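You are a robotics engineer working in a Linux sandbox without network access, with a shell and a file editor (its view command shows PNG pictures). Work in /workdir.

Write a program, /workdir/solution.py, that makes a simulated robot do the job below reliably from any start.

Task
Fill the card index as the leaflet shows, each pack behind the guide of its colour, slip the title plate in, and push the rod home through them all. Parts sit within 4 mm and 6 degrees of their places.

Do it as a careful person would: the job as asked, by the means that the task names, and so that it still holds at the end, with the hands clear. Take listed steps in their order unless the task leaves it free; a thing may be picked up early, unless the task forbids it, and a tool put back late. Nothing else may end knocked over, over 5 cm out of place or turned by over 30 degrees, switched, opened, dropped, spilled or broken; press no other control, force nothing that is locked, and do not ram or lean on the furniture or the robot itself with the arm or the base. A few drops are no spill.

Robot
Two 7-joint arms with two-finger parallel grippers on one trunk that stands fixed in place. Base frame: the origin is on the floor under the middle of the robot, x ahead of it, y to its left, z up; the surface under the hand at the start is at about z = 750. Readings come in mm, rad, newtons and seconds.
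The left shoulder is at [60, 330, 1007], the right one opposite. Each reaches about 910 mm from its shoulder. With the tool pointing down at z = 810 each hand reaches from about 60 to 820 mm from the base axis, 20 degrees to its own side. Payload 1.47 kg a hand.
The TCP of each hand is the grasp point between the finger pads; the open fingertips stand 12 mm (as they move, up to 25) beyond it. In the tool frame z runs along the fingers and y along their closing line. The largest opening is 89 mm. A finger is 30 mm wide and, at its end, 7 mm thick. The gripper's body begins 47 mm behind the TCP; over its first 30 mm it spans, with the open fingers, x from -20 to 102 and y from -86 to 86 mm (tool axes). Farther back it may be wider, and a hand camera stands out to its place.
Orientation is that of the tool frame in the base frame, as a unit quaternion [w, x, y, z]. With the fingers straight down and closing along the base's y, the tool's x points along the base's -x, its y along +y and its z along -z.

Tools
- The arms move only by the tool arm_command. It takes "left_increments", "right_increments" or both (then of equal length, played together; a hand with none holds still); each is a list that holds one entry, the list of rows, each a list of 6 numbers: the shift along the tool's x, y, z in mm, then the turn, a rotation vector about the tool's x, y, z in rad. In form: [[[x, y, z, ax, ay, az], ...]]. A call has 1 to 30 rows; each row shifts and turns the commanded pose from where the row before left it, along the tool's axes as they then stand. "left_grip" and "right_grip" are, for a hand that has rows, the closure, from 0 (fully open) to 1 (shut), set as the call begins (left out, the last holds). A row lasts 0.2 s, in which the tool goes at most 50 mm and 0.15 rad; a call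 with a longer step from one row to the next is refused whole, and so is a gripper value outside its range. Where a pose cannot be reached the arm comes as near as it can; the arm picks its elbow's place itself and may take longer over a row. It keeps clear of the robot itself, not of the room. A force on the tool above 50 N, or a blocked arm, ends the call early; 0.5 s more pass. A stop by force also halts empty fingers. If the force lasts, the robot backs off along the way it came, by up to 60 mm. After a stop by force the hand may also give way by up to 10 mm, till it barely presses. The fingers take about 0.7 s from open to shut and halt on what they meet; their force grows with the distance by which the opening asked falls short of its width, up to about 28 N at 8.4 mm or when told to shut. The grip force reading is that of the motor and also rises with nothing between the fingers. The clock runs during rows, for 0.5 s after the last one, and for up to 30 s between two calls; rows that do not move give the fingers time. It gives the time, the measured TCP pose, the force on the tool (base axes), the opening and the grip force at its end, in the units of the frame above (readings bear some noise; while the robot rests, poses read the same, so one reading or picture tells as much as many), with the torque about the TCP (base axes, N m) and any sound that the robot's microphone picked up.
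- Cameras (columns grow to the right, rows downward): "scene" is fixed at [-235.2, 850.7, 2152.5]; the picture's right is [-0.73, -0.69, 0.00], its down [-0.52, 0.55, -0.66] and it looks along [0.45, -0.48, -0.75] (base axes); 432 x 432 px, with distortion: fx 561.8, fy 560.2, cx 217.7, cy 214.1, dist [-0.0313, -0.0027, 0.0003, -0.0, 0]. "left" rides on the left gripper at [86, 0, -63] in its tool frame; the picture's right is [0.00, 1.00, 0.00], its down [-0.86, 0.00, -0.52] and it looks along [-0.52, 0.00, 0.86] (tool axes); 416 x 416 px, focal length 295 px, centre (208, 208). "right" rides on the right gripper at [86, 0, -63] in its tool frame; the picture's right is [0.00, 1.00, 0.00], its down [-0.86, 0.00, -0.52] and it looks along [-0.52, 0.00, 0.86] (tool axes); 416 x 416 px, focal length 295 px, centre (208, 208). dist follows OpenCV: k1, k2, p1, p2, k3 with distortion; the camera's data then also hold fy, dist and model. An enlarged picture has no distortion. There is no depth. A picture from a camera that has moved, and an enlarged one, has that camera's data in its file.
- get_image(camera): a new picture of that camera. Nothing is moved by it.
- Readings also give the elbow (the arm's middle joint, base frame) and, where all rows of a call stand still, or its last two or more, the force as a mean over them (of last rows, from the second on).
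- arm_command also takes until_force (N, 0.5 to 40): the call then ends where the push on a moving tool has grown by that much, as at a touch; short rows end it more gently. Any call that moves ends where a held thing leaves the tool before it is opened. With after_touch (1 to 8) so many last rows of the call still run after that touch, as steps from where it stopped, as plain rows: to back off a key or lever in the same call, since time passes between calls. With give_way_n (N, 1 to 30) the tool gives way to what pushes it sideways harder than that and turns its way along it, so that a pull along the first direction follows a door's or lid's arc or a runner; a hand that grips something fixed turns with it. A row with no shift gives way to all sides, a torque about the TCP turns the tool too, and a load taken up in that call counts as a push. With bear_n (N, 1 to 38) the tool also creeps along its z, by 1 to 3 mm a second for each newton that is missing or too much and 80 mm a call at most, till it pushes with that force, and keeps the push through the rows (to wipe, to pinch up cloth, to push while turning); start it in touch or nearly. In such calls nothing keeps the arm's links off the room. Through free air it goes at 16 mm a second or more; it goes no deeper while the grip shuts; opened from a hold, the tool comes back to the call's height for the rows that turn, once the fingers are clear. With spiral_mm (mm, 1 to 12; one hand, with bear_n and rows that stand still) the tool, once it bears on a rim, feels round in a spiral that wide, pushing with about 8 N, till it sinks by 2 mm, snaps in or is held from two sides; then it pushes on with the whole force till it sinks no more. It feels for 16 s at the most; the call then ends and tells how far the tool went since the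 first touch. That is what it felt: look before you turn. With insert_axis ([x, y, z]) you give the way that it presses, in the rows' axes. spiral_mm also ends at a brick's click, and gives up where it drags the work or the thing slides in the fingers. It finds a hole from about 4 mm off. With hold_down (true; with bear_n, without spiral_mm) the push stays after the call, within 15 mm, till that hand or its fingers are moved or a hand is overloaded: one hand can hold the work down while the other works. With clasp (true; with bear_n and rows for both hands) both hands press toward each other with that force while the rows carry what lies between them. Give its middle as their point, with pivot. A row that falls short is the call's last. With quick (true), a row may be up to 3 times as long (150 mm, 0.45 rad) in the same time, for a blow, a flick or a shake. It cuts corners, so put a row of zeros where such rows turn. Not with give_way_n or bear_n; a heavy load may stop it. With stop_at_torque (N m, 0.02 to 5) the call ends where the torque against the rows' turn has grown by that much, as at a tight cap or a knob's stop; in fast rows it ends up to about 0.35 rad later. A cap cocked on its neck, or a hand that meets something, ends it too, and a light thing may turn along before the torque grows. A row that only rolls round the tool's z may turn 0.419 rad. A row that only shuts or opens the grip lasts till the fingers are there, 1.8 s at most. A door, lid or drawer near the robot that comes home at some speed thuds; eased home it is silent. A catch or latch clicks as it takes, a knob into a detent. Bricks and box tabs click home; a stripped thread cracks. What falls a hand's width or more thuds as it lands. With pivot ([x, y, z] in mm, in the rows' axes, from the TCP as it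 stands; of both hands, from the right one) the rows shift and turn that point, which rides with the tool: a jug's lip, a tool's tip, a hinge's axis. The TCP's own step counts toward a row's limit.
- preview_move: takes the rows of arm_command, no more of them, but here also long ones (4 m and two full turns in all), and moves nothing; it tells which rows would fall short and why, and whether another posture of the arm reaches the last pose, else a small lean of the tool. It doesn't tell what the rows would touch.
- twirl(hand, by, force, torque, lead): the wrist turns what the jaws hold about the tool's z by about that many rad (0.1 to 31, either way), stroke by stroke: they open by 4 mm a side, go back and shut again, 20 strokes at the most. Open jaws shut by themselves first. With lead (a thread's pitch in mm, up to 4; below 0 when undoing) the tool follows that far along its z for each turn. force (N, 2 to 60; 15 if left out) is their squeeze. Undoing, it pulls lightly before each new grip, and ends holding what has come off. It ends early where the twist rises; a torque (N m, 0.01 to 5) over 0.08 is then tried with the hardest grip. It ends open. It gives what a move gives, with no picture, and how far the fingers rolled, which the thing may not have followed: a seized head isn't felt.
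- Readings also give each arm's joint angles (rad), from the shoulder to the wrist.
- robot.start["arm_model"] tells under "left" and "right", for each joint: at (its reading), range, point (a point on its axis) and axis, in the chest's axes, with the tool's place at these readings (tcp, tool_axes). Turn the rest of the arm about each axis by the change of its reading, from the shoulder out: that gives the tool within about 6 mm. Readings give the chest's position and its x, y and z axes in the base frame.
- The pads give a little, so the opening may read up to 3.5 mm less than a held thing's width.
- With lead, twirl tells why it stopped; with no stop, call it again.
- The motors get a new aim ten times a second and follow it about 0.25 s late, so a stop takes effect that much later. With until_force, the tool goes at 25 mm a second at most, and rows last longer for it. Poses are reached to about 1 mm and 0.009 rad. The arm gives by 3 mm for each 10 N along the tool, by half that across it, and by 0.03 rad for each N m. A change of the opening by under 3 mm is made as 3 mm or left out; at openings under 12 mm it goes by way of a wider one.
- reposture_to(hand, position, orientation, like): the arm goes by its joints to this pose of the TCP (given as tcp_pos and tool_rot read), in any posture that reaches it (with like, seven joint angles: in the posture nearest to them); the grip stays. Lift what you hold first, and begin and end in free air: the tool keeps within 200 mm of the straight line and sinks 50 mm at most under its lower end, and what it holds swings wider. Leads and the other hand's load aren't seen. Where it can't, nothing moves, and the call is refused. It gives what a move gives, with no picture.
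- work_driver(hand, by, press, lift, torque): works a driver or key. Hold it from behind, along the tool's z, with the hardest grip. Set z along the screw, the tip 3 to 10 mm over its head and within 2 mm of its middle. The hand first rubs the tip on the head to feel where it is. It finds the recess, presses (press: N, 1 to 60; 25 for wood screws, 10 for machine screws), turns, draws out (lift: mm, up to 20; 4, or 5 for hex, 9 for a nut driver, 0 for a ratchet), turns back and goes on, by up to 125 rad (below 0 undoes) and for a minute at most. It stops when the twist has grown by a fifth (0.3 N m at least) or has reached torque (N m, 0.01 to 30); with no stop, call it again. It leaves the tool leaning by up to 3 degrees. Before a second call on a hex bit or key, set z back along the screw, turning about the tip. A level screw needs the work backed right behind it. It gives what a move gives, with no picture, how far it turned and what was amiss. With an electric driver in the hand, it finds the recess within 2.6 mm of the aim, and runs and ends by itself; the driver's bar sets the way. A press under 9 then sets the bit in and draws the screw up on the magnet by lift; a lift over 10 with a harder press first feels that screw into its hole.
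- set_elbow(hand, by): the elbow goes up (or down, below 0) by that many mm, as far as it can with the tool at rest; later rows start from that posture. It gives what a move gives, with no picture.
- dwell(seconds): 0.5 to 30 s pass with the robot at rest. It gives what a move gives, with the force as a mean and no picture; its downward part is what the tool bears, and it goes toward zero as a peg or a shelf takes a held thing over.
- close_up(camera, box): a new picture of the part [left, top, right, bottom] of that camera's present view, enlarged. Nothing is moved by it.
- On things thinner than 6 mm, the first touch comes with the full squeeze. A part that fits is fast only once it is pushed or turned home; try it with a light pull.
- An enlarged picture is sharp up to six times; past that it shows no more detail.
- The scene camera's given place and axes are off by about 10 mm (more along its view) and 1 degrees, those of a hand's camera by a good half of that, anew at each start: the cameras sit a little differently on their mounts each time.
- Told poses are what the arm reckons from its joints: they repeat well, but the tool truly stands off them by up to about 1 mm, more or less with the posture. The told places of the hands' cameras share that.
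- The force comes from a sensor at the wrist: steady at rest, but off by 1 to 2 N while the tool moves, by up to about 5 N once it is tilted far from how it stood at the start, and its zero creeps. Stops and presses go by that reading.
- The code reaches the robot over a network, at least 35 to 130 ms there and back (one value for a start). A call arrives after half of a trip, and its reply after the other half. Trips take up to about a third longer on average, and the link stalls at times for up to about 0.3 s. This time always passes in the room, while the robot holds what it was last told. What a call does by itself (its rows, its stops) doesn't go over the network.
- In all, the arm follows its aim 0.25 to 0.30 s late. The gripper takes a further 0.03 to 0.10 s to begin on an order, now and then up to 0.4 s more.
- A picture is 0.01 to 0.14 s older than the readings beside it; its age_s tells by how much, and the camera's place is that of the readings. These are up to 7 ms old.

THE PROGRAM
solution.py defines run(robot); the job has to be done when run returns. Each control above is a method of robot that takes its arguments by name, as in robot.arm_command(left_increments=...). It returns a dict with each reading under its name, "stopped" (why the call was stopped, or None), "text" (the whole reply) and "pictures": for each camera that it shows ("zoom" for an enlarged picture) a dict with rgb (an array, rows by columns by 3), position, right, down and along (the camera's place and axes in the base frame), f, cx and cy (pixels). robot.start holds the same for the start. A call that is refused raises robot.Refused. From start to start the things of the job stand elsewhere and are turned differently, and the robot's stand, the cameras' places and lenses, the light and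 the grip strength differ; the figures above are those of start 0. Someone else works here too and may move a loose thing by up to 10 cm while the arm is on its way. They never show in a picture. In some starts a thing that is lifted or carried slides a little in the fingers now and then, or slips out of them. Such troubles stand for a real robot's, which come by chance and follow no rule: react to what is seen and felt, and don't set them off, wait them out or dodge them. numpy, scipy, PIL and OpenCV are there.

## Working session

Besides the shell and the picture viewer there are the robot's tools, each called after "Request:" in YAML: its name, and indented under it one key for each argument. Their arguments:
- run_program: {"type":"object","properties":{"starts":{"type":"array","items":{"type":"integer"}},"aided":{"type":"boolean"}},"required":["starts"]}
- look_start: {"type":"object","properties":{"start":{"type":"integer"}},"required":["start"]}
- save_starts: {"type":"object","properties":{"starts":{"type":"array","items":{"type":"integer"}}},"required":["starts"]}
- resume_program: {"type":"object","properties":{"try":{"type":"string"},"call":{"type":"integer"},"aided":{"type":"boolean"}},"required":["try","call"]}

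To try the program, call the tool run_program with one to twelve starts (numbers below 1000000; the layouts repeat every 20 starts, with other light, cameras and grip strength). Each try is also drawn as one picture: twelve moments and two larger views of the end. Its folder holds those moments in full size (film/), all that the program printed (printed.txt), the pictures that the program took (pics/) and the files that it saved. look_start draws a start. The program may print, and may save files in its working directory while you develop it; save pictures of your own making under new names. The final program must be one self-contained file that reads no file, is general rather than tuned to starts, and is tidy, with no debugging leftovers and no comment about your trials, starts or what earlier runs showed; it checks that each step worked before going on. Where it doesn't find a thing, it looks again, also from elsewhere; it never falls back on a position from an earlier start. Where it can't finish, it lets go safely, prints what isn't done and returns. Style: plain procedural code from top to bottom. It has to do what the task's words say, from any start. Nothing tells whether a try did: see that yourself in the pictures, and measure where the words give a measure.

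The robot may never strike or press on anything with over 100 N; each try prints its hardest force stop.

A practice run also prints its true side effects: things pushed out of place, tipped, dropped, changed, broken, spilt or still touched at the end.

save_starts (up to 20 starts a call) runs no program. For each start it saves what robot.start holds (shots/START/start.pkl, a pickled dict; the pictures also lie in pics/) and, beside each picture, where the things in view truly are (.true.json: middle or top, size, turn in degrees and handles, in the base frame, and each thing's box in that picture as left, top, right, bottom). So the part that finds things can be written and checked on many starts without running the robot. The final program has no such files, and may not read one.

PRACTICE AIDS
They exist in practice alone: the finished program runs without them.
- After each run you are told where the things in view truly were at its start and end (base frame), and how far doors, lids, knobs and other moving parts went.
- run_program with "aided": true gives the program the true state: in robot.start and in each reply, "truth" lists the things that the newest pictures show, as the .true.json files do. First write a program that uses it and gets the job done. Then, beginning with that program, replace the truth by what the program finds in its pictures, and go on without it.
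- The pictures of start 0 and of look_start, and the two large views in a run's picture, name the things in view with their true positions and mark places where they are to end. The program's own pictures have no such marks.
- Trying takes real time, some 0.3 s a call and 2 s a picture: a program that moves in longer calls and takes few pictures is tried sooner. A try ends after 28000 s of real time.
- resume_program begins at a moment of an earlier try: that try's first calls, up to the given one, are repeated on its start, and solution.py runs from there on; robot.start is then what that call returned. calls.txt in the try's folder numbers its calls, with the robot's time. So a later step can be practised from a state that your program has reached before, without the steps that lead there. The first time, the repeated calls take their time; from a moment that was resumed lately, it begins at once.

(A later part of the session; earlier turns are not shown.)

Request:
resume_program:
  try: "046_start519"
  call: 168

```text
start 519: the program ran to its end; ended at 436 s after 77 calls; force stops 0; side effects: none; picture: runs/050_start519/film.png
truly, at the start (base frame, mm): index case middle [514.0, -52.0, 794.0], turned -97.0 degrees; index pack middle [476.0, 246.0, 795.0], turned -4.0 degrees; tab guide middle [536.0, -408.0, 805.0], turned 8.0 degrees; index pack middle [468.0, 139.0, 795.0], turned -4.0 degrees; tab guide middle [523.0, -313.0, 805.0], turned 8.0 degrees; index pack middle [482.0, 318.0, 795.0], turned -4.0 degrees; tab guide middle [541.0, -440.0, 805.0], turned 8.0 degrees; index pack middle [471.0, 175.0, 795.0], turned -4.0 degrees; tab guide middle [518.0, -282.0, 805.0], turned 8.0 degrees; index pack middle [479.0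, 282.0, 795.0], turned -4.0 degrees; tab guide middle [532.0, -377.0, 805.0], turned 8.0 degrees; index pack middle [474.0, 210.0, 795.0], turned -4.0 degrees; tab guide middle [527.0, -345.0, 805.0], turned 8.0 degrees; back stop middle [644.0, 267.0, 785.0], turned -13.0 degrees; title plate middle [514.0, -250.0, 778.0], turned 8.0 degrees; brass rod middle [692.0, -388.0, 770.0], turned -10.0 degrees
truly, at the end (base frame, mm): index case middle [509.0, 0.0, 794.0], turned -90.0 degrees; index pack middle [476.0, 246.0, 795.0], turned -4.0 degrees; tab guide middle [536.0, -408.0, 805.0], turned 8.0 degrees; index pack middle [468.0, 139.0, 795.0], turned -4.0 degrees; tab guide middle [523.0, -313.0, 805.0], turned 8.0 degrees; index pack middle [482.0, 318.0, 795.0], turned -4.0 degrees; tab guide middle [541.0, -440.0, 805.0], turned 8.0 degrees; index pack middle [471.0, 175.0, 795.0], turned -4.0 degrees; tab guide middle [518.0, -282.0, 805.0], turned 8.0 degrees; index pack middle [479.0, 282.0, 795.0], turned -4.0 degrees; tab guide middle [532.0, -377.0, 805.0], turned 8.0 degrees; index pack middle [474.0, 210.0, 795.0], turned -4.0 degrees; tab guide middle [527.0, -345.0, 805.0], turned 8.0 degrees; back stop middle [476.0, 4.0, 765.0], turned -9.0 degrees; title plate middle [514.0, -250.0, 778.0], turned 8.0 degrees; brass rod middle [692.0, -388.0, 770.0], turned -10.0 degrees
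after stand_up F [ 0.5 -0.2  0. ]
Trouble: the back stop had to be stood up
Trouble: there is no room to take the back stop
Trouble: there is no room to take the back stop
Trouble: there is no room to take the back stop
```

```bash
cd /workdir && cat runs/050_start519/log.txt | tail -60; ls runs/050_start519; wc -l src/*.py
```

```text
== back stop call 65 t 307.8
  jaws 308.9 left 89 88.9 0.2 F [0.3 0.  0.1]
  jaws 309.9 right 89 88.9 0.0 F [ 0.2 -0.1  0.1]
  fit 001 back stop llll 0.29 d [ 1.6   1.15  0.42 -1.18  0.3  -0.21] at [613.13   0.08 758.68  -1.1    0.32 -89.71]
  fit 002 back stop llll 0.18 d [0.43 4.67 3.48 2.2  3.1  3.86] at [572.9    0.85 853.68   2.39   3.05 -85.57]
  fit 003 back stop llll 0.19 d [ 1.46  0.01  0.34 -0.15  1.2  -0.14] at [573.01  -0.61 853.94   2.23   4.25 -85.66]
  fit 004 back stop llll 0.46 d [ 1.7  -2.93 -8.7  -4.35  0.47 -0.24] at [609.05  -0.05 749.55  -4.27   0.49 -89.75]
  fit 005 back stop llll 0.48 d [ 0.25 -1.19 -0.14 -1.03 -0.15 -0.07] at [607.86  -0.3  749.5   -5.3    0.34 -89.81]
  fit 006 back stop llll 0.79 d [-0.17 -1.54  0.29 -1.43  0.49  0.12] at [559.09  34.62 764.58  90.23   0.01 -14.94]
  fit 007 back stop llll 0.79 d [ 0.   -0.02 -0.   -0.08 -0.01 -0.03] at [541.05 -33.02 764.33 -89.85  -0.02 -14.93]
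  fit 008 back stop llll 0.79 d [ 0.22  7.97  1.67  5.43  0.06 -2.54] at [559.13  34.64 764.89 -90.57  -0.1  165.02]
  fit 009 back stop llll 0.79 d [ 0.01 -0.12 -0.03 -0.38 -0.04 -0.11] at [541.04 -33.01 764.31 -89.82  -0.   -14.94]
  fit 010 back stop llll 0.79 d [ 0.33  1.94  0.76 -0.12  0.1  -0.85] at [541.04 -33.02 764.37 -89.89  -0.   -14.93]
  fit 011 back stop llll 0.79 d [-0.    0.03  0.01  0.02  0.   -0.02] at [541.04 -33.01 764.33 -89.86  -0.03 -14.94]
  fit 012 case llllllll 0.71 d [-0.55  1.04 -0.05  0.01  0.08 -0.54] at [419.42   0.52 749.93   0.01   0.08 -90.04]
  fit 013 rack llllllll 0.68 d [ 0.05 -0.33 -0.12  0.06  0.02  0.12] at [475.18 228.49 749.88   0.06   0.02  -4.56]
  fit 014 sorter llllllll 0.74 d [-1.94 -0.02 -0.2  -0.1   0.01 -0.5 ] at [ 526.01 -345.93  749.8    -0.1     0.01    7.92]
  fit 015 back stop llllllll 0.71 d [ 0.17 -0.4   0.    0.04 -0.14  0.38] at [541.2  -33.06 764.73 -89.83   0.35 -14.8 ]
REC seek back stop [541.2  -33.06 764.73 -89.83   0.35 -14.8 ] in case [ 33.48 121.81  14.82 -89.9    0.35  75.24] cpu 6
REC plan 1 cpu 0 None
REC drag left [-59.   0.] [-0.  0. -1.]
  jaws 358.9 left 0 0.0 16.6 F [0.3 0.1 0.1]
  STOP 365.5 stopped in row 13 (left hand): the force on the tool changed by as much as was asked; the commanded pose now lies on the row's line, as far along as t
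  glide 365.5 left {'pace': 3, 'until_force': 2} miss [-0.34  0.8  -4.97 -0.11 -0.11  0.31] F [0.3 0.1 1.2] w 0.0 True
  glide 379.5 left {'pace': 4, 'until_force': 3} miss [-0.36 -0.11  1.03  0.34  0.11 -0.27] F [ 0.4 -0.3 -0.2] w 0.0 False
  glide 389.4 left {'pace': 5, 'until_force': 12} miss [-0.23 -0.02 -1.67 -0.11 -0.11 -0.27] F [ 0.6 -0.3  0.1] w 0.0 False
TROUBLE 391.2 call 110 the back stop had to be stood up
  jaws 392.9 left 89 88.9 0.0 F [ 0.2 -0.2  0. ]
  jaws 394.0 right 89 88.9 0.0 F [ 0.4 -0.1 -0.4]
  fit 016 back stop llll 0.18 d [ 0.59  0.77  0.04 -1.03  0.14  0.36] at [613.78  -0.2  758.01  -1.01   0.22 -89.68]
  fit 017 back stop llll 0.22 d [ 0.04 -1.82  0.5   1.61  0.36 -1.24] at [541.38 -32.59 766.55 -88.21  -0.89 -15.18]
  fit 018 back stop llll 0.22 d [ 0.18 -0.06  0.01  0.12 -0.12  0.05] at [541.55 -32.63 766.61 -88.09  -0.84 -15.05]
  fit 019 back stop llll 0.34 d [ 1.54 -4.23 -4.84  0.66 -0.22  0.25] at [608.78  -1.15 753.13   0.67  -0.15 -89.79]
  fit 020 back stop llll 0.34 d [-0.09 -0.93 -0.34 -0.9  -0.01  0.02] at [607.85  -1.06 752.78  -0.22  -0.16 -89.77]
  fit 021 back stop llll 0.79 d [ 0.51 -6.98  0.15 -2.64 -0.3   5.19] at [481.82  37.95 764.98  90.92   1.    -9.57]
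  fit 022 back stop llll 0.79 d [ 0.03  0.06  0.01 -0.43  0.04 -0.52] at [470.19 -31.05 763.8  -89.51   0.48  -9.62]
  fit 023 back stop llll 0.79 d [-1.49  4.52  0.55 -1.37  1.37 -5.5 ] at [470.22 -31.06 763.96 -89.52   0.81  -9.59]
  fit 024 back stop llll 0.79 d [-0.03  0.15 -0.   -0.06  0.04 -0.38] at [470.19 -31.06 763.81 -89.58   0.43  -9.63]
  fit 025 back stop llll 0.8 d [-0.11  0.01 -0.19  0.57 -1.57  0.51] at [481.88  37.95 764.3   90.4    0.39  -9.6 ]
  fit 026 back stop llll 0.8 d [-0.03  0.01  0.    0.01  0.02 -0.04] at [470.17 -31.06 763.8  -89.59   0.35  -9.62]
  fit 027 case llllllll 0.46 d [ 1.45 -1.77  0.42 -0.18 -0.02  0.42] at [417.64  -0.92 750.35  -0.18  -0.02 -89.62]
  fit 028 rack llllllll 0.68 d [ 0.36  0.36 -0.38  0.14  0.   -0.01] at [475.57 228.83 749.5    0.14   0.    -4.57]
  fit 029 sorter llllllll 0.72 d [-0.5  -0.22 -0.34 -0.13  0.01 -0.26] at [ 525.55 -346.22  749.46   -0.13    0.01    7.66]
  fit 030 back stop llllllll 0.73 d [-0.12 -1.42  0.01 -0.36 -0.07 -0.12] at [470.07 -31.04 765.21 -89.95   0.23  -9.56]
REC seek back stop [470.07 -31.04 765.21 -89.95   0.23  -9.56] in case [ 31.51  50.68  15.31 -90.03   0.23  80.48] cpu 6
REC plan 1 cpu 0 None
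REC plan 14 cpu 1 None
TROUBLE 436.0 call 142 there is no room to take the back stop
REC plan 1 cpu 0 None
REC plan 14 cpu 2 None
TROUBLE 436.0 call 142 there is no room to take the back stop
REC plan 1 cpu 0 None
REC plan 14 cpu 2 None
TROUBLE 436.0 call 142 there is no room to take the back stop
calls.txt
cp65.pkl
film
film.png
log.txt
pics
printed.txt
s01_spot.jpg
s02_stood.jpg
s03_spot.jpg
solution.py
start.pkl
views.pks
   69 src/a_geom.py
  146 src/b_shapes.py
  201 src/c_fit.py
  212 src/d_arms.py
  149 src/e_things.py
  154 src/f1_survey.py
  159 src/f2_fallen.py
  255 src/f3_regrip.py
  101 src/g_case.py
  165 src/h_cards.py
  124 src/i_rod.py
   34 src/j_run.py
 1769 total
```

```bash
cd /workdir && cat src/f3_regrip.py
```

```text
# ---------------------------------------------------------------- taking up a part that has fallen

def rod_grip(y, roll, depth):
    """The tool's pose on the rod, with the fingertips this far past its axis."""
    return pose((0, y, 0), turn(Y, roll) @ pointing(90)) @ pose((depth - FINGERTIP) * Z)


def grips_on(item):
    """The ways to hold a thing, each as the tool's pose on it, the width between the jaws, and how awkward it is."""
    if item is rod:
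        return [(rod_grip(y, roll, depth), ROD_WIDTH, -y / 60 - depth / 4)
                for y, roll, depth in product((-44, -60, -76), range(0, 360, 15), (7, 5, 3))]
    width, thickness, height = np.ptp(item.shape.blocks[0], axis=0)
    grips = [(grip, thickness, 0) for grip in item.grips]
    for share, heading, edge in product((-1.3, -1, -0.5, 0, 0.5, 1, 1.3), (0, 180), (0, 90, 180, 270)):
        along, out = (height, width) if edge % 180 else (width, height)
        middle, x, overhang = pose(height / 2 * Z, turn(Y, edge)), share * (along / 2 - 15), abs(share) > 1
        for lean, depth in product(range(-60, 61, 20), (11, 6)):
            grip = middle @ pose((x, 0, out / 2 - depth), pointing(heading, lean)) @ pose(-FINGERTIP * Z)
            grips.append((grip, thickness, 0.2 + 0.4 * abs(share) + abs(lean) / 100 + (depth < 11) + overhang))
        for lean, depth in product((-25, 0, 25) if out < 80 and not overhang else (), (9.5, min(thickness + 0.5, 7))):
            pinch = pose((x, 0, thickness / 2 - depth), pointing(heading, lean))
            grip = middle @ pose(axes=turn(X, 90 if edge < 180 else -90)) @ pinch @ pose(-fingertip(out) * Z)
            in_the_way = 1 - min(abs(grip[0, 3] - item.grips[0][0, 3]) / 50, 1)
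            grips.append((grip, out, 1.2 - depth / 10 + abs(lean) / 60 + 0.5 * in_the_way))
    return grips


def release_height(part, grip):
    """How high in the case the part's foot is when the fingertips are as low as they may go."""
    tips = apply(grip, [(-15, 0, FINGERTIP), (15, 0, FINGERTIP)])[:, 2].min()
    return max(part.lowest - tips, part.seat[2, 3] + 0.7)


def fileable(part, grip, arm=None):
    """Whether a part that is held like this can be lowered well into its slot; given an arm, also by that arm."""
    height = release_height(part, grip)
    if grip[2, 2] > -0.7 or height > part.rim - 15:
        return False
    low = upright(case.local) @ pose((0, part.seat[1, 3], height)) @ grip
    clear = gap(hand_shape(part.thickness + 9), low, [(loaded(case), upright(case.local))]) > 1
    return clear and (arm is None or in_reach(arm, low, shifted(low, (CARRY - height) * Z)))


def aloft(arm, tool):
    """The tool, turned as it is, high up and drawn in toward the robot."""
    return pose((*(tool[:2, 3] + (400, 100 * arm.side)) / 2, 1050), tool[:3, :3])


def way_in(goal):
    """Tool poses down to a place before the goal, and on along the fingers."""
    start = goal @ pose(-45 * Z)
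    return [shifted(start, up * Z) for up in (80, 50, 25, 0)] + [goal @ pose(-back * Z) for back in (30, 15, 0)]


def plan_pick(item, skews):
    """The way to take up a fallen thing with the fewest changes of hand, or None.

    A skew is a shift and a tilt of the fingers against the thing, which it follows as they shut."""
    T, solids, random, options = where(item), scenery(), np.random.default_rng(item.tries), []
    top = [(SimpleNamespace(blocks=block(table.edge, 2000, -2000, 2000, 0, TABLE - 2)[None]), pose())]
    for (grip, width, awkward), spare, (shift, tilt) in product(grips_on(item), (14, 7), skews):
        skew = pose(FINGERTIP * Z + shift * Y, turn(X, tilt)) @ pose(-FINGERTIP * Z)
        goal, opening = T @ grip @ skew, min(width + spare, 89)
        if goal[2, 2] > 0 or (tilt and (width > 20 or spare < 14)) or gap(hand_shape(opening), goal, top) < 0:
            continue
        if sum((abs(grip - bad)[:3, 2:] < (0.4, 15)).all() for bad in item.bad_grips) > 1:
            continue
        room = gap(hand_shape(opening), goal, solids)
        for arm in [] if room < 1 else [RIGHT] if item is rod else [LEFT, RIGHT]:
            changes = 0 if item is rod or fileable(item, grip) else 2 if grip[2, 2] < -0.35 else 1
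            stance = 1.5 * goal[2, 2] - 0.3 * goal[0, 2] - arm.side * goal[1, 3] / 500 + abs(tilt) / 15
            cost = changes + awkward + stance + 3 / room + 0.2 * item.tries * random.random()
            plan = SimpleNamespace(arm=arm, grip=grip, skew=skew, width=width, opening=opening)
            options.append((cost, changes, plan))
    for _, changes, plan in sorted(options, key=lambda option: option[0]):
        way = way_in(T @ plan.grip @ plan.skew)
        if (all(gap(hand_shape(plan.opening), tool, solids) > 1 for tool in way)
                and gap(hand_shape(plan.width), way[-1], scenery(item)) > -0.5
                and (changes or item is rod or fileable(item, plan.grip, plan.arm))
                and can_follow(plan.arm, [aloft(plan.arm, way[0]), *way[::3], shifted(way[-1], 90 * Z)])):
            return plan
    return None


def laid_flat(part, T):
    """The nearest pose in which the part lies flat on the table."""
    middle = part.shape.blocks[0].mean(0)
    level = Rotation.align_vectors(np.sign(T[2, 1]) * Z, T[:3, 1])[0].as_matrix() @ T[:3, :3]
    return pose((*apply(T, middle)[:2], TABLE + part.thickness / 2), level) @ pose(-middle)


def drags(item):
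    """Free straight ways over the table for a lying thing, to where there is room to take it; the best come first."""
    T, others, middle = where(item), scenery(item), item.shape.blocks[0].mean(0)
    flat = laid_flat(item, T)
    hands = [(hand_shape(width + 7), flat @ grip) for grip, width, _ in grips_on(item)
             if (flat @ grip)[2, 2] < -0.99 and (flat @ grip)[0, 0] < 0]
    tight, options = min(gap(item.shape, T, others), 0) - 2, []
    for angle in range(0, 360, 15):
        for length in range(15, 241, 15):
            way = length * turn(Z, angle) @ X
            inward = apply(flat, middle)[0] + way[0] - table.edge
            if gap(item.shape, shifted(T, way), others) < tight:
                break
            if length >= 30 and 25 < inward < 330 and gap(item.shape, shifted(flat, way), others) > 0:
                room = max(gap(hand, shifted(tool, way), others) for hand, tool in hands)
                options.append((length / 8 - min(room, 25), way))
    return [way for _, way in sorted(options, key=lambda option: option[0])]


def plan_drag(item):
    """The arm, and the poses of its shut fingers at both ends of a drag; or None."""
    T, others = where(item), scenery(item)
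    if item is rod or abs(T[2, 1]) < 0.6:
        return None
    tilts = [np.eye(3), turn(X, 20), turn(X, -20), turn(Y, 20), turn(Y, -20)]
    touches = [pose(apply(T, item.shape.blocks[0].mean(0) + x * X), tilt @ pointing(heading)) @ pose(-FINGERTIP * Z)
               for tilt, x, heading in product(tilts, (0, 12, -12), (180, 90, 270, 135, 225))]
    touches = [tool for tool in touches if gap(hand_shape(0), tool, others) > 3]
    arms = (LEFT, RIGHT) if T[1, 3] > case.local[1, 3] else (RIGHT, LEFT)
    for way, tool in product(drags(item)[:20], touches):
        if all(gap(hand_shape(0), shifted(tool, part * way), others) > 3 for part in np.linspace(1, 0, 8)):
            for arm in arms:
                if can_follow(arm, [aloft(arm, tool), shifted(tool, 130 * Z), tool, shifted(tool, way)]):
                    return arm, tool, shifted(tool, way)
    return None


def drag(item, arm, start, end):
    """Draws a lying thing over the table, with the shut fingers on its face."""
    rest(arm.other)
    swing(arm, aloft(arm, start))
    set_jaws(arm, 0)
    move(arm, shifted(start, 130 * Z), shifted(start, 35 * Z), pace=20)
    lose(item)
    item.bad_grips.clear()
    glide(arm, shifted(start, -5 * Z), pace=3, until_force=2)
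    if arm.tool[2, 3] < start[2, 3] + 15:
        glide(arm, shifted(arm.aim, (end - start)[:3, 3]), pace=4, bear_n=4)
    rise(arm)


def on_case_floor(item):
    x, y, z = apply(inverse(case.local), corners(item)).T
    return item is not rod and abs(x).max() < 58 and y.min() > 6 and y.max() < 207 and z.max() < 30


def stand_up(part):
    """Draws a part that lies in the case to the front wall, and tips it up there with shut fingers on its rear end.

    The arc closes in on the wall, so that the fingers keep pushing; the case gives way."""
    arm, points = LEFT, apply(inverse(case.local), corners(part))
    (x, y, _), (_, length, _) = points.mean(0), np.ptp(points, axis=0)

    def fingers(y, z):
        return upright(case.local) @ pose((x, y, z + fingertip(0)), pointing(270))

    drag(part, arm, fingers(y, 8 + part.thickness), fingers(12 + length / 2, 8 + part.thickness))
    move(arm, fingers(length + 30, 110))
    if not glide(arm, fingers(length + 30, 12), pace=4, until_force=3):
        angles = np.radians(np.arange(0, 86, 5))
        arc = [fingers(23 + 105 * np.cos(angle) - 10 * angle, 12 + 105 * np.sin(angle)) for angle in angles]
        glide(arm, *arc, pace=5, until_force=12)
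    rise(arm)


def pick_up(item):
    """Takes a fallen thing up as it lies; where there is no room for that, draws it clear first or comes in askew."""
    plan = plan_pick(item, [(0, 0)])
    if plan is None and on_case_floor(item):
        stand_up(item)
        raise Trouble(f'the {item.name} had to be stood up')
    if plan is None:
        pull = plan_drag(item)
        if pull:
            drag(item, *pull)
            raise Trouble(f'the {item.name} had to be drawn clear')
        plan = plan_pick(item, np.random.default_rng(item.tries).uniform(-1, 1, (14, 2)) * (3, 40))
    if plan is None:
        raise Trouble(f'there is no room to take the {item.name}')
    arm, way = plan.arm, way_in(where(item) @ plan.grip @ plan.skew)
    rest(arm.other)
    swing(arm, aloft(arm, way[0]))
    set_jaws(arm, plan.opening)
    move(arm, way[0], way[3], pace=20)
    T, share = fit([look(arm)], item.shape, where(item), spread(1, 1, 1, 0.5, 0.5, 0.5), scenery(item))
    lose(item)
    if share < 0.35:
        raise Trouble(f'the {item.name} has shifted')
    if item is not rod and max(apart(T, laid_flat(item, T))) < 2.5:
        T = laid_flat(item, T)
    item.bad_grips.append(plan.grip)
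    grasp(arm, item, T @ plan.grip @ plan.skew, plan.grip, 16, plan.width)
    out = Z - T[:3, 1] * T[2, 1] * (item is not rod and abs(T[2, 1]) < 0.5)
    glide(arm, shifted(arm.aim, 25 * out), pace=4)
    set_jaws(arm, 0)
    if not holds(arm, plan.width):
        set_jaws(arm, plan.opening)
        lose(item)
        raise Trouble(f'the {item.name} did not come up')
    move(arm, shifted(arm.aim, 25 * out), shifted(arm.aim, 25 * out + 40 * Z), pace=8)
    item.bad_grips.clear()


def plan_handover(part):
    """A grip for the other hand, fit for filing if there is one, and the part's pose where the two hands meet."""
    giver, held, options = part.base, inverse(part.local), []
    solids = [(hand_shape(giver.opening + 14), held)]
    meetings = [(max(470, table.edge + 110), y, 990) for y in (case.local[1, 3] + 130 * giver.side, 0)]
    for grip, width, awkward in grips_on(part):
        room = gap(hand_shape(width + 14), grip, solids)
        if width == part.thickness and room > 6 and held[:3, 2] @ grip[:3, 2] < 0.35:
            changes = 0 if fileable(part, grip, giver.other) else 6 if grip[2, 2] < -0.35 else 3
            options.append((changes + awkward + 10 / room, grip))
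    for (_, grip), meeting in product(sorted(options, key=lambda option: option[0]), meetings):
        facing = Rotation.align_vectors(-giver.side * Y, (held - grip)[:3, 2])[0].as_matrix()
        places = [pose(meeting, turn(Y, angle) @ facing) @ pose(-bounds(part.shape).mean(0))
                  for angle in range(0, 360, 20)]
        for T in sorted(places, key=lambda T: (T @ (held + grip))[:3, 2] @ (-0.3, 0, 1)):
            if (max((T @ held)[2, 2], (T @ grip)[2, 2]) < 0.1 and in_reach(giver, T @ held)
                    and can_follow(giver.other, [T @ grip @ pose(-110 * Z), T @ grip])):
                return grip, T
    raise Trouble(f'the {part.name} cannot be passed from hand to hand')


def hand_over(part):
    """Passes a part to the other hand, for a better grip."""
    giver, taker = part.base, part.base.other
    grip, T = plan_handover(part)
    rest(taker)
    carry(giver, T @ inverse(part.local))
    swing(taker, where(part) @ grip @ pose(-110 * Z))
    set_jaws(taker, part.thickness + 14)
    for distance, slack in ((100, 3), (40, 1)):
        move(taker, where(part) @ grip @ pose(-distance * Z), pace=15)
        T, share = fit([look(giver), look(taker)], part.shape, where(part), slack * spread(1, 1, 1, 1, 1, 1))
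        if share < 0.4:
            move(taker, taker.aim @ pose(-80 * Z))
            raise Trouble(f'the {part.name} is not seen in the fingers')
        put(part, T, giver)
    grasp(taker, part, T @ grip, grip, 16, part.thickness)
    set_jaws(giver, giver.opening + 14)
    move(giver, giver.aim @ pose(-100 * Z), pace=15)
    rest(giver)


def carry(arm, goal):
    """Takes a held thing high over the table to a pose that may be turned any way."""
    stopped = glide(arm, aloft(arm, arm.aim), pace=20)
    if stopped not in (None, 'out of reach'):
        raise Trouble(f'the {arm.name} hand did not get there ({stopped})')
    swing(arm, goal)
```

View /workdir/runs/050_start519/s02_stood.jpg

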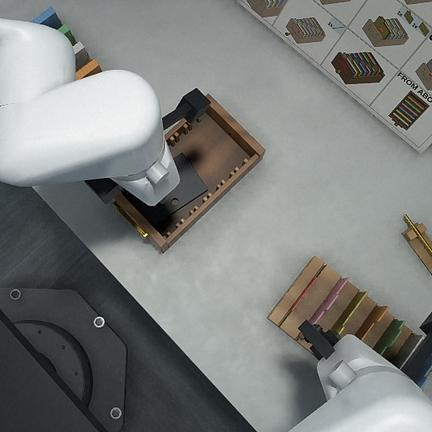

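```bash
cd /workdir && cat src/e_things.py src/f2_fallen.py; cat /tmp/x.py; cat dev/rec.py
```

```text
# ---------------------------------------------------------------- the things of the job

FINGERTIP = 24.0
CARRY = 120.0
ROD_WIDTH = 4.9
COLOURS = ('orange', 'green', 'pink', 'blue', 'yellow', 'grey')  # as in the leaflet, from the back to the front
TABS = (37.5, 22.5, 7.5, -7.5, -22.5, -37.5)
PACK_GRIPS = (0, 3.5, -11.5, -26.5, 26.5, 11.5)  # clear of the tab behind


def thing(name, shape, paint, base=None, local=None, **more):
    """`local` is its pose on its `base`: a stand, the case, an arm, or None for the room."""
    return SimpleNamespace(name=name, shape=shape, paint=paint, base=base, local=local, fallen=False, tries=0,
                           haunts=[], bad_grips=[], **more)


def card(name, shape, paint, base, local, seat, grip_x, lowest, bias=0.0, leans=(0,)):
    """A part that is held by its faces at the top.

    `lowest` is how far down the fingertips may go in the case, `bias` how far behind its seat it is aimed."""
    _, thickness, height = np.ptp(bounds(shape), axis=0)
    grips = [pose((grip_x, 0, height - 11), pointing(180, lean)) @ pose(-FINGERTIP * Z) for lean in leans]
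    return thing(name, shape, paint, base, local, seat=pose(seat), grips=grips, thickness=thickness, lowest=lowest,
                 bias=bias, rim=76.0 if shape is PLATE else 51.6)


table = SimpleNamespace(edge=None)
case = thing('case', CASE, 'wood')
rack = thing('rack', RACK, None)
sorter = thing('sorter', SORTER, None)
cradle = thing('cradle', CRADLE, 'wood')
rod = thing('rod', ROD, 'brass', cradle, pose((0, -7, 20)))
stop = card('back stop', STOP, 'black', None, None, (0, 193.6, 8), 0, 60.5, bias=-0.4, leans=(-18, -30, -42))
plate = card('title plate', PLATE, 'red', sorter, SORTER_SLOTS[6], (0, -1.7, 49), 0, 89.5, bias=0.4)
packs = [card(f'{colour} pack', PACK, colour, rack, RACK_SLOTS[k], (0, 173.8 - 28 * k, 8), grip_x, 88 if k else 80)
         for k, (colour, grip_x) in enumerate(zip(COLOURS, PACK_GRIPS))]
guides = [card(f'{colour} guide', guide_shape(tab), colour, sorter, SORTER_SLOTS[k], (0, 159.8 - 28 * k, 8),
               tab, 89.5, bias=-1.2)
          for k, (colour, tab) in enumerate(zip(COLOURS, TABS))]
CARDS = [stop, *[part for pair in zip(packs, guides) for part in pair], plate]
THINGS = [case, rack, sorter, cradle, rod, *CARDS]


def where(item):
    """A thing's pose in the room, or None if it has not been found."""
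    if item.base is None:
        return item.local
    base = item.base.tool if in_hand(item) else where(item.base)
    return None if base is None else base @ item.local


def put(item, T, base=None):
    item.base, item.local = base, pose()
    item.local = T if base is None else inverse(where(item)) @ T


def lose(item):
    """Notes that a thing is no longer where it was thought to be."""
    item.last = where(item)
    item.base, item.local, item.fallen = None, None, True


def in_hand(item):
    return item.base is LEFT or item.base is RIGHT


def riders(item):
    return [part for part in THINGS if part.base is item]


def loaded(item):
    return joined((item.shape, pose()), *[(part.shape, part.local) for part in riders(item)])


def found_things():
    return [item for item in THINGS if where(item) is not None]


def scenery(*but):
    """Everything else that has been found, as solids that may hide an edge."""
    return [(item.shape, where(item)) for item in found_things() if not any(item is other for other in but)]


def corners(item):
    low, high = bounds(item.shape)
    return apply(where(item), [np.where(pick, high, low) for pick in np.ndindex(2, 2, 2)])


def upright(T, about=(0, 0, 0)):
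    """The pose stood upright about one of its points."""
    axes = turn(Z, yaw_of(T))
    return pose(apply(T, about) - axes @ about, axes)


def holds(arm, width):
    return abs(arm.opening - width) < 1.5 + 0.03 * width


def check_hold(item):
    """Notes that a thing is lost if the jaws that held it shut on nothing."""
    if in_hand(item):
        set_jaws(item.base, 0)
        if item.base.opening < 1:
            lose(item)


def grasp(arm, item, goal, grip, distance, width):
    """Comes at a thing along the fingers from this distance, shuts the jaws on it and checks their opening.

    At a thing that lies flat the fingers bear on the table and shut gently, or they would ride up over its edges."""
    opening, before = arm.opening, goal @ pose(-distance * Z)
    on_table = goal[2, 2] < -0.98 and goal[2, 3] - fingertip(width) < TABLE + 1.5
    settle(arm, before, FINGERTIP * Z)
    if glide(arm, goal, pace=3, until_force=4) and not (on_table and apart(arm.tool, goal)[0] < 3):
        move(arm, before, pace=8)
        raise Trouble(f'the fingers met something at the {item.name}')
    if on_table:
        play(arm, [[0, 0, 2, 0, 0, 0]] * 3)
        arm.aim = arm.aim @ pose(6 * Z)
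    set_jaws(arm, width - 6 if on_table else 0)
    if not holds(arm, width):
        set_jaws(arm, opening)
        move(arm, before, pace=8)
        raise Trouble(f'the fingers missed the {item.name}')
    item.base, item.local, item.arm = arm, inverse(grip), arm
    item.haunts.append(goal @ item.local)


def way_down(item):
    """The shift that sets a held thing down on a free part of the table, or else straight down."""
    arm, others = item.base, scenery(item)
    foot = np.r_[corners(item).mean(0)[:2], corners(item)[:, 2].min()]
    ways = [(table.edge + x, y, TABLE) - foot for x, y in product(range(90, 300, 40), range(-400, 401, 50))]
    ways.sort(key=lambda way: np.linalg.norm(way) / 20 - min(gap(item.shape, shifted(where(item), way), others), 70))
    return next((way for way in ways if in_reach(arm, shifted(arm.aim, way + CARRY * Z))), (TABLE - foot[2]) * Z)


def let_go(arm):
    """Sets down what the hand holds, and opens it."""
    for item in riders(arm):
        if arm.opening > 1:
            way, start = way_down(item), arm.aim
            glide(arm, shifted(start, max(way[2] + CARRY, 0) * Z), shifted(start, way + CARRY * Z), pace=20)
            glide(arm, shifted(start, way), pace=5, until_force=8)
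        set_jaws(arm, min(arm.opening + 15, 89))
        put(item, where(item))
    rise(arm)


# ---------------------------------------------------------------- finding a part that has fallen

def known_scene(view, others):
    """Pixel by pixel: the depth of the known things, the likeness to their paint, and whether they have an edge."""
    rows, columns = np.indices(view.rgb.shape[:2], np.float32)
    rays = np.array([(columns - view.centre[0]) / view.f, (rows - view.centre[1]) / view.f, np.ones_like(rows)])
    depth = (TABLE - view.eye[2, 3]) / np.minimum(np.tensordot(view.eye[2, :3], rays, 1), -0.01)
    expected, faces = likeness(view.colours, 'table'), np.zeros_like(rows)
    solids = [(item.shape, where(item), item.paint or 'wood') for item in others]
    for shape, T, paint in solids + [(*hand, 'black') for hand in view.hands]:
        eye, before = inverse(T) @ view.eye, depth.copy()
        steps = 1 / np.tensordot(eye[:3, :3] + 1e-9, rays, 1).astype(np.float32)
        for ends in (shape.blocks - eye[:3, 3]).astype(np.float32):
            a, b = ends[:, :, None, None] * steps
            enter, leave = np.minimum(a, b), np.maximum(a, b).min(0)
            front = enter.max(0)
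            hit = (front < leave) & (front > 0) & (front < depth)
            depth[hit], faces[hit] = front[hit], faces.max() + 1 + enter[:, hit].argmax(0)
        expected[depth < before] = likeness(view.colours[depth < before], paint)
    return depth, expected, cv2.morphologyEx(faces, cv2.MORPH_GRADIENT, np.ones((5, 5))) > 0


def clues(view, item):
    """What in a view speaks for this thing: its paint and edges where the known things do not explain them."""
    depth, expected, known_edges = known_scene(view, [other for other in found_things() if other is not item])
    paint = likeness(view.colours, item.paint)
    edges = ((cv2.Sobel(view.tones, -1, 1, 0) + 1j * cv2.Sobel(view.tones, -1, 0, 1)) ** 2).sum(2)
    edges = edges / (abs(edges) + 0.35 ** 2) * np.where(known_edges, 0.2, 1)
    layers = np.dstack([(paint - expected - 0.03) / (paint + expected + 0.1), edges.real, edges.imag])
    return view, np.pad(depth[1:-1, 1:-1], 1), layers.astype(np.float32)


def read_clues(view, depth, layers, x, y, z):
    """The clues at points in the camera's frame; 0 where they are hidden."""
    column, row = (np.clip(view.f * u / np.maximum(z, 50) + centre + 0.5, 0, len(depth) - 1).astype(int)
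                   for u, centre in zip((x, y), view.centre))
    return layers.reshape(-1, 3)[row * len(depth) + column] * (z < depth[row, column] + 3)[..., None]


def hot_spots(evidence, near):
    """The points over the table where the views agree most on unexplained paint."""
    points = np.mgrid[-250:250:4.0, -250:250:4.0, 2:100:4.0].reshape(3, -1).T + (*near[:2], TABLE)
    points = points[points[:, 0] > table.edge]
    votes = sum(read_clues(view, depth, cv2.GaussianBlur(layers, (0, 0), 1), *apply(inverse(view.eye), points).T)[:, 0]
                for view, depth, layers in evidence)
    return points[np.argsort(-votes)[:400]]


def appraise(evidence, shape, axes, middles, blur):
    """How well each of many poses, given by its axes and its middle, explains the clues."""
    size = np.ptp(bounds(shape), axis=0)
    edges = shape.edges[shape.edges[:, 4] == 0] if size[1] < size[0] else shape.edges
    edges = edges[np.linspace(0, len(edges) - 1, 48).astype(int)]
    points = np.float32(np.vstack([edges[:, :3], core(shape, 80, 0)]) - bounds(shape).mean(0))
    scores = 0
    for view, depth, layers in evidence:
        if shape is ROD:
            layers = np.dstack([cv2.dilate(layers[..., 0], np.ones((2 * int(blur) + 1,) * 2)), layers[..., 1:]])
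        R, t = np.float32(view.eye[:3, :3].T @ axes), np.float32((middles - view.eye[:3, 3]) @ view.eye[:3, :3])
        x, y, z = np.moveaxis(R @ points.T + t[..., None], 1, 0)
        z = np.maximum(z, 50)
        seen = read_clues(view, depth, cv2.GaussianBlur(layers, (0, 0), blur), x, y, z)
        dx, dy, dz = np.moveaxis(R @ np.float32(edges[:, 3:6].T), 1, 0)
        along = dx - dz * x[:, :48] / z[:, :48] + 1j * (dy - dz * y[:, :48] / z[:, :48])
        lines = -(along ** 2 / (abs(along) + 0.01) * (seen[:, :48, 1] - 1j * seen[:, :48, 2])).real.mean(1)
        facing = abs(np.einsum('nij,ni->nj', R, t / np.linalg.norm(t, axis=1, keepdims=True))) @ (size.min() / size)
        scores = scores + facing * seen[:, 48:, 0].mean(1) + 0.5 * np.sqrt(blur) * lines
    return scores / len(evidence)


def candidates(evidence, item, near, count=8000):
    """Likely poses of a thing that fell near this place: one search each for lying, standing and leaning."""
    random, middle = np.random.default_rng(item.tries), bounds(item.shape).mean(0)
    seeds, size, poses = hot_spots(evidence, near), np.ptp(bounds(item.shape), axis=0), []
    for tilt, tilts in ((90 * (item is not rod), 2), (0, 10), (45, 90)):
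        angles = np.c_[random.uniform(0, 360, count), random.normal(tilt, tilts, count),
                       180 * random.integers(0, 2, count) * (tilt > 0) + random.normal(0, tilts, count)]
        axes = Rotation.from_euler('ZXY', angles, degrees=True).as_matrix()
        middles = random.choice(seeds, count) + np.einsum('nij,nj->ni', axes, middle - core(item.shape, count))
        for blur in np.geomspace(6, 1.2, 14):
            middles[:, 2] = np.clip(middles[:, 2], TABLE - 4 + abs(axes[:, 2]) @ size / 2, TABLE + 130)
            best = np.argsort(-appraise(evidence, item.shape, axes, middles, blur))[:60]
            steps = random.normal(size=(900, 6)) * random.random((900, 1)) * blur
            steps[:60] = 0
            best = np.tile(best, 15)
            axes = Rotation.from_rotvec(6 * steps[:, 3:] / max(size.max(), 100)).as_matrix() @ axes[best]
            middles = middles[best] + 2.5 * steps[:, :3]
        poses.append(pose(middles[0], axes[0]) @ pose(-middle))
    return poses


def markings(item):
    """The shape with its hole, or the plate with its title, which tell how it is turned."""
    holes = [ring(y, 4.75, 12) for y in item.shape.blocks[0, :, 1]]
    title = [stroke((-22, -1.2, z), (22, -1.2, z)) for z in (18, 22)]
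    return shape_of(item.shape.blocks, item.shape.edges, *(title if item is plate else [] if item is rod else holes))


def right_way_round(views, item, T):
    """Of the four ways a thing can fill an outline, the one that the views show, or else the one that it had."""
    middle, options = pose(item.shape.blocks[0].mean(0) * Z), []
    for flip in (np.eye(3), turn(X, 180), turn(Y, 180), turn(Z, 180)):
        flipped = T @ middle @ pose(axes=flip) @ inverse(middle)
        found = measure_edges(views, markings(item), flipped, scenery(item), 2)
        shown = (found[1].max(1) - 0.55).sum() if found else 0
        options.append((shown + np.diag(flipped[:3, :3].T @ item.last[:3, :3]) @ (2, 2, 8), flipped))
    return max(options, key=lambda option: option[0])[1]


def spot(views, item, near, guesses):
    """The pose of a fallen thing in these views, or None."""
    evidence, middle, options = [clues(view, item) for view in views], bounds(item.shape).mean(0), []
    for guess in guesses + candidates(evidence, item, near):
        T = right_way_round(views, item, fit(views, item.shape, guess, spread(3, 3, 3, 3, 3, 3), scenery(item))[0])
        T, share = fit(views, item.shape, T, spread(2, 2, 2, 2, 2, 2), scenery(item))
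        merit = appraise(evidence, item.shape, T[None, :3, :3], apply(T, [middle]), 1.2)[0]
        tint = painted(views, item.shape, T, item.paint, scenery(item))
        if share > 0.5 and merit > 0.13 and tint > 0.1 and apply(T, middle)[0] > table.edge:
            options.append((merit, T))
    return max(options, key=lambda option: option[0])[1] if options else None


def seen_in_seat(views, part):
    """Whether the part is in its seat after all, where too little of it shows for a free search."""
    others = scenery(part)
    T, share = fit(views, part.shape, case.local @ part.seat, spread(1, 0.5, 1, 0.5, 0.5, 0.5), others)
    return share > 0.48 and painted(views, part.shape, T, part.paint, others) > 0.1


def seek(item):
    """Looks for a fallen thing from all round where it was last, then farther off, and then once more closely."""
    for arm in (LEFT, RIGHT):
        rise(arm)
        set_jaws(arm, 89)
    guesses = [item.last, *item.haunts[-1:]] + ([] if item is rod else [case.local @ item.seat])
    for aside in (0 * X, 130 * Y, -130 * Y, -110 * X, 110 * X):
        near = apply(item.last, bounds(item.shape).mean(0)) + aside
        arm = LEFT if near[1] > 0 else RIGHT
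        views = circle(arm, near, 360)
        if item is not rod and seen_in_seat(views, item):
            put(item, case.local @ item.seat)
            rest(arm)
            return
        T = spot(views, item, near, guesses) if views else None
        if T is not None:
            break
    else:
        raise Trouble(f'the {item.name} is nowhere to be seen')
    put(item, T)
    views += circle(arm, corners(item).mean(0), 300, corners(item))
    rest(arm)
    for stand in (case, rack, sorter):
        T, share = fit(views, stand.shape, upright(stand.local), spread(2, 2, 0.3, 0.1, 0.1, 1), scenery(stand))
        if share > 0.5:
            stand.local = T
    T = right_way_round(views, item, item.local)
    put(item, fit(views, item.shape, T, spread(2, 2, 2, 2, 2, 2), scenery(item))[0])
_su=stand_up
def stand_up(part):
    _su(part); snap('stood'); print('after stand_up F',LEFT.force)
def run(robot):
    restore(robot,'/workdir/runs/047_start519/cp65.pkl'); read(robot.start)
    for k,b in ((stop,-.4),(plate,.4),*[(g,-1.2) for g in guides]): k.bias=b
    LEFT.aim,RIGHT.aim=LEFT.tool,RIGHT.tool
    put(stop,case.local@pose((0,150,100))); lose(stop)
    global persist
    n=[0]
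    def step(p):
        n[0]+=1
        if n[0]<5: file_card(p)
    persist(LEFT.robot,step,stop)

# ---- recovery logging
SN=[0]
def snap(tag):
    SN[0]+=1; p=LEFT.robot.close_up(camera='scene',box=[120,130,330,340])['pictures']['zoom']['rgb']; Image.fromarray(p).save(f's{SN[0]:02d}_{tag}.jpg')
def _tell(grip,width): return f"w{width} at {apply(grip,fingertip(width)*Z).round()} dir {grip[:3,2].round(1)} cam {grip[:3,0].round(1)}"
_seek=seek
def seek(item):
    global DRAW
    DRAW=False; t=time.process_time()
    try: _seek(item)
    finally: DRAW=True
    log('REC seek',item.name,pv(where(item)),'in case',pv(inverse(case.local)@where(item)),f'cpu {time.process_time()-t:.0f}')
_spot=spot
def spot(views,item,near,guesses):
    T=_spot(views,item,near,guesses); SN[0]+=1
    Image.fromarray(np.hstack([draw(v,[(item.shape,T)] if T is not None else [],scenery(item),s=1) for v in views])).save(f's{SN[0]:02d}_spot.jpg'); return T
_pp=plan_pick
def plan_pick(item,skews):
    t=time.process_time(); r=_pp(item,skews); log('REC plan',len(skews),f'cpu {time.process_time()-t:.0f}',r and (r.arm.name,_tell(r.grip,r.width),float(r.opening),r.skew[1,1:3].round(1))); return r
_drag=drag
def drag(item,arm,a,b): log('REC drag',arm.name,(b-a)[:2,3].round(),a[:3,2].round(1)); _drag(item,arm,a,b)
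_ph=plan_handover
def plan_handover(part):
    r=_ph(part); log('REC hand',_tell(r[0],part.thickness),pv(r[1])); return r
```

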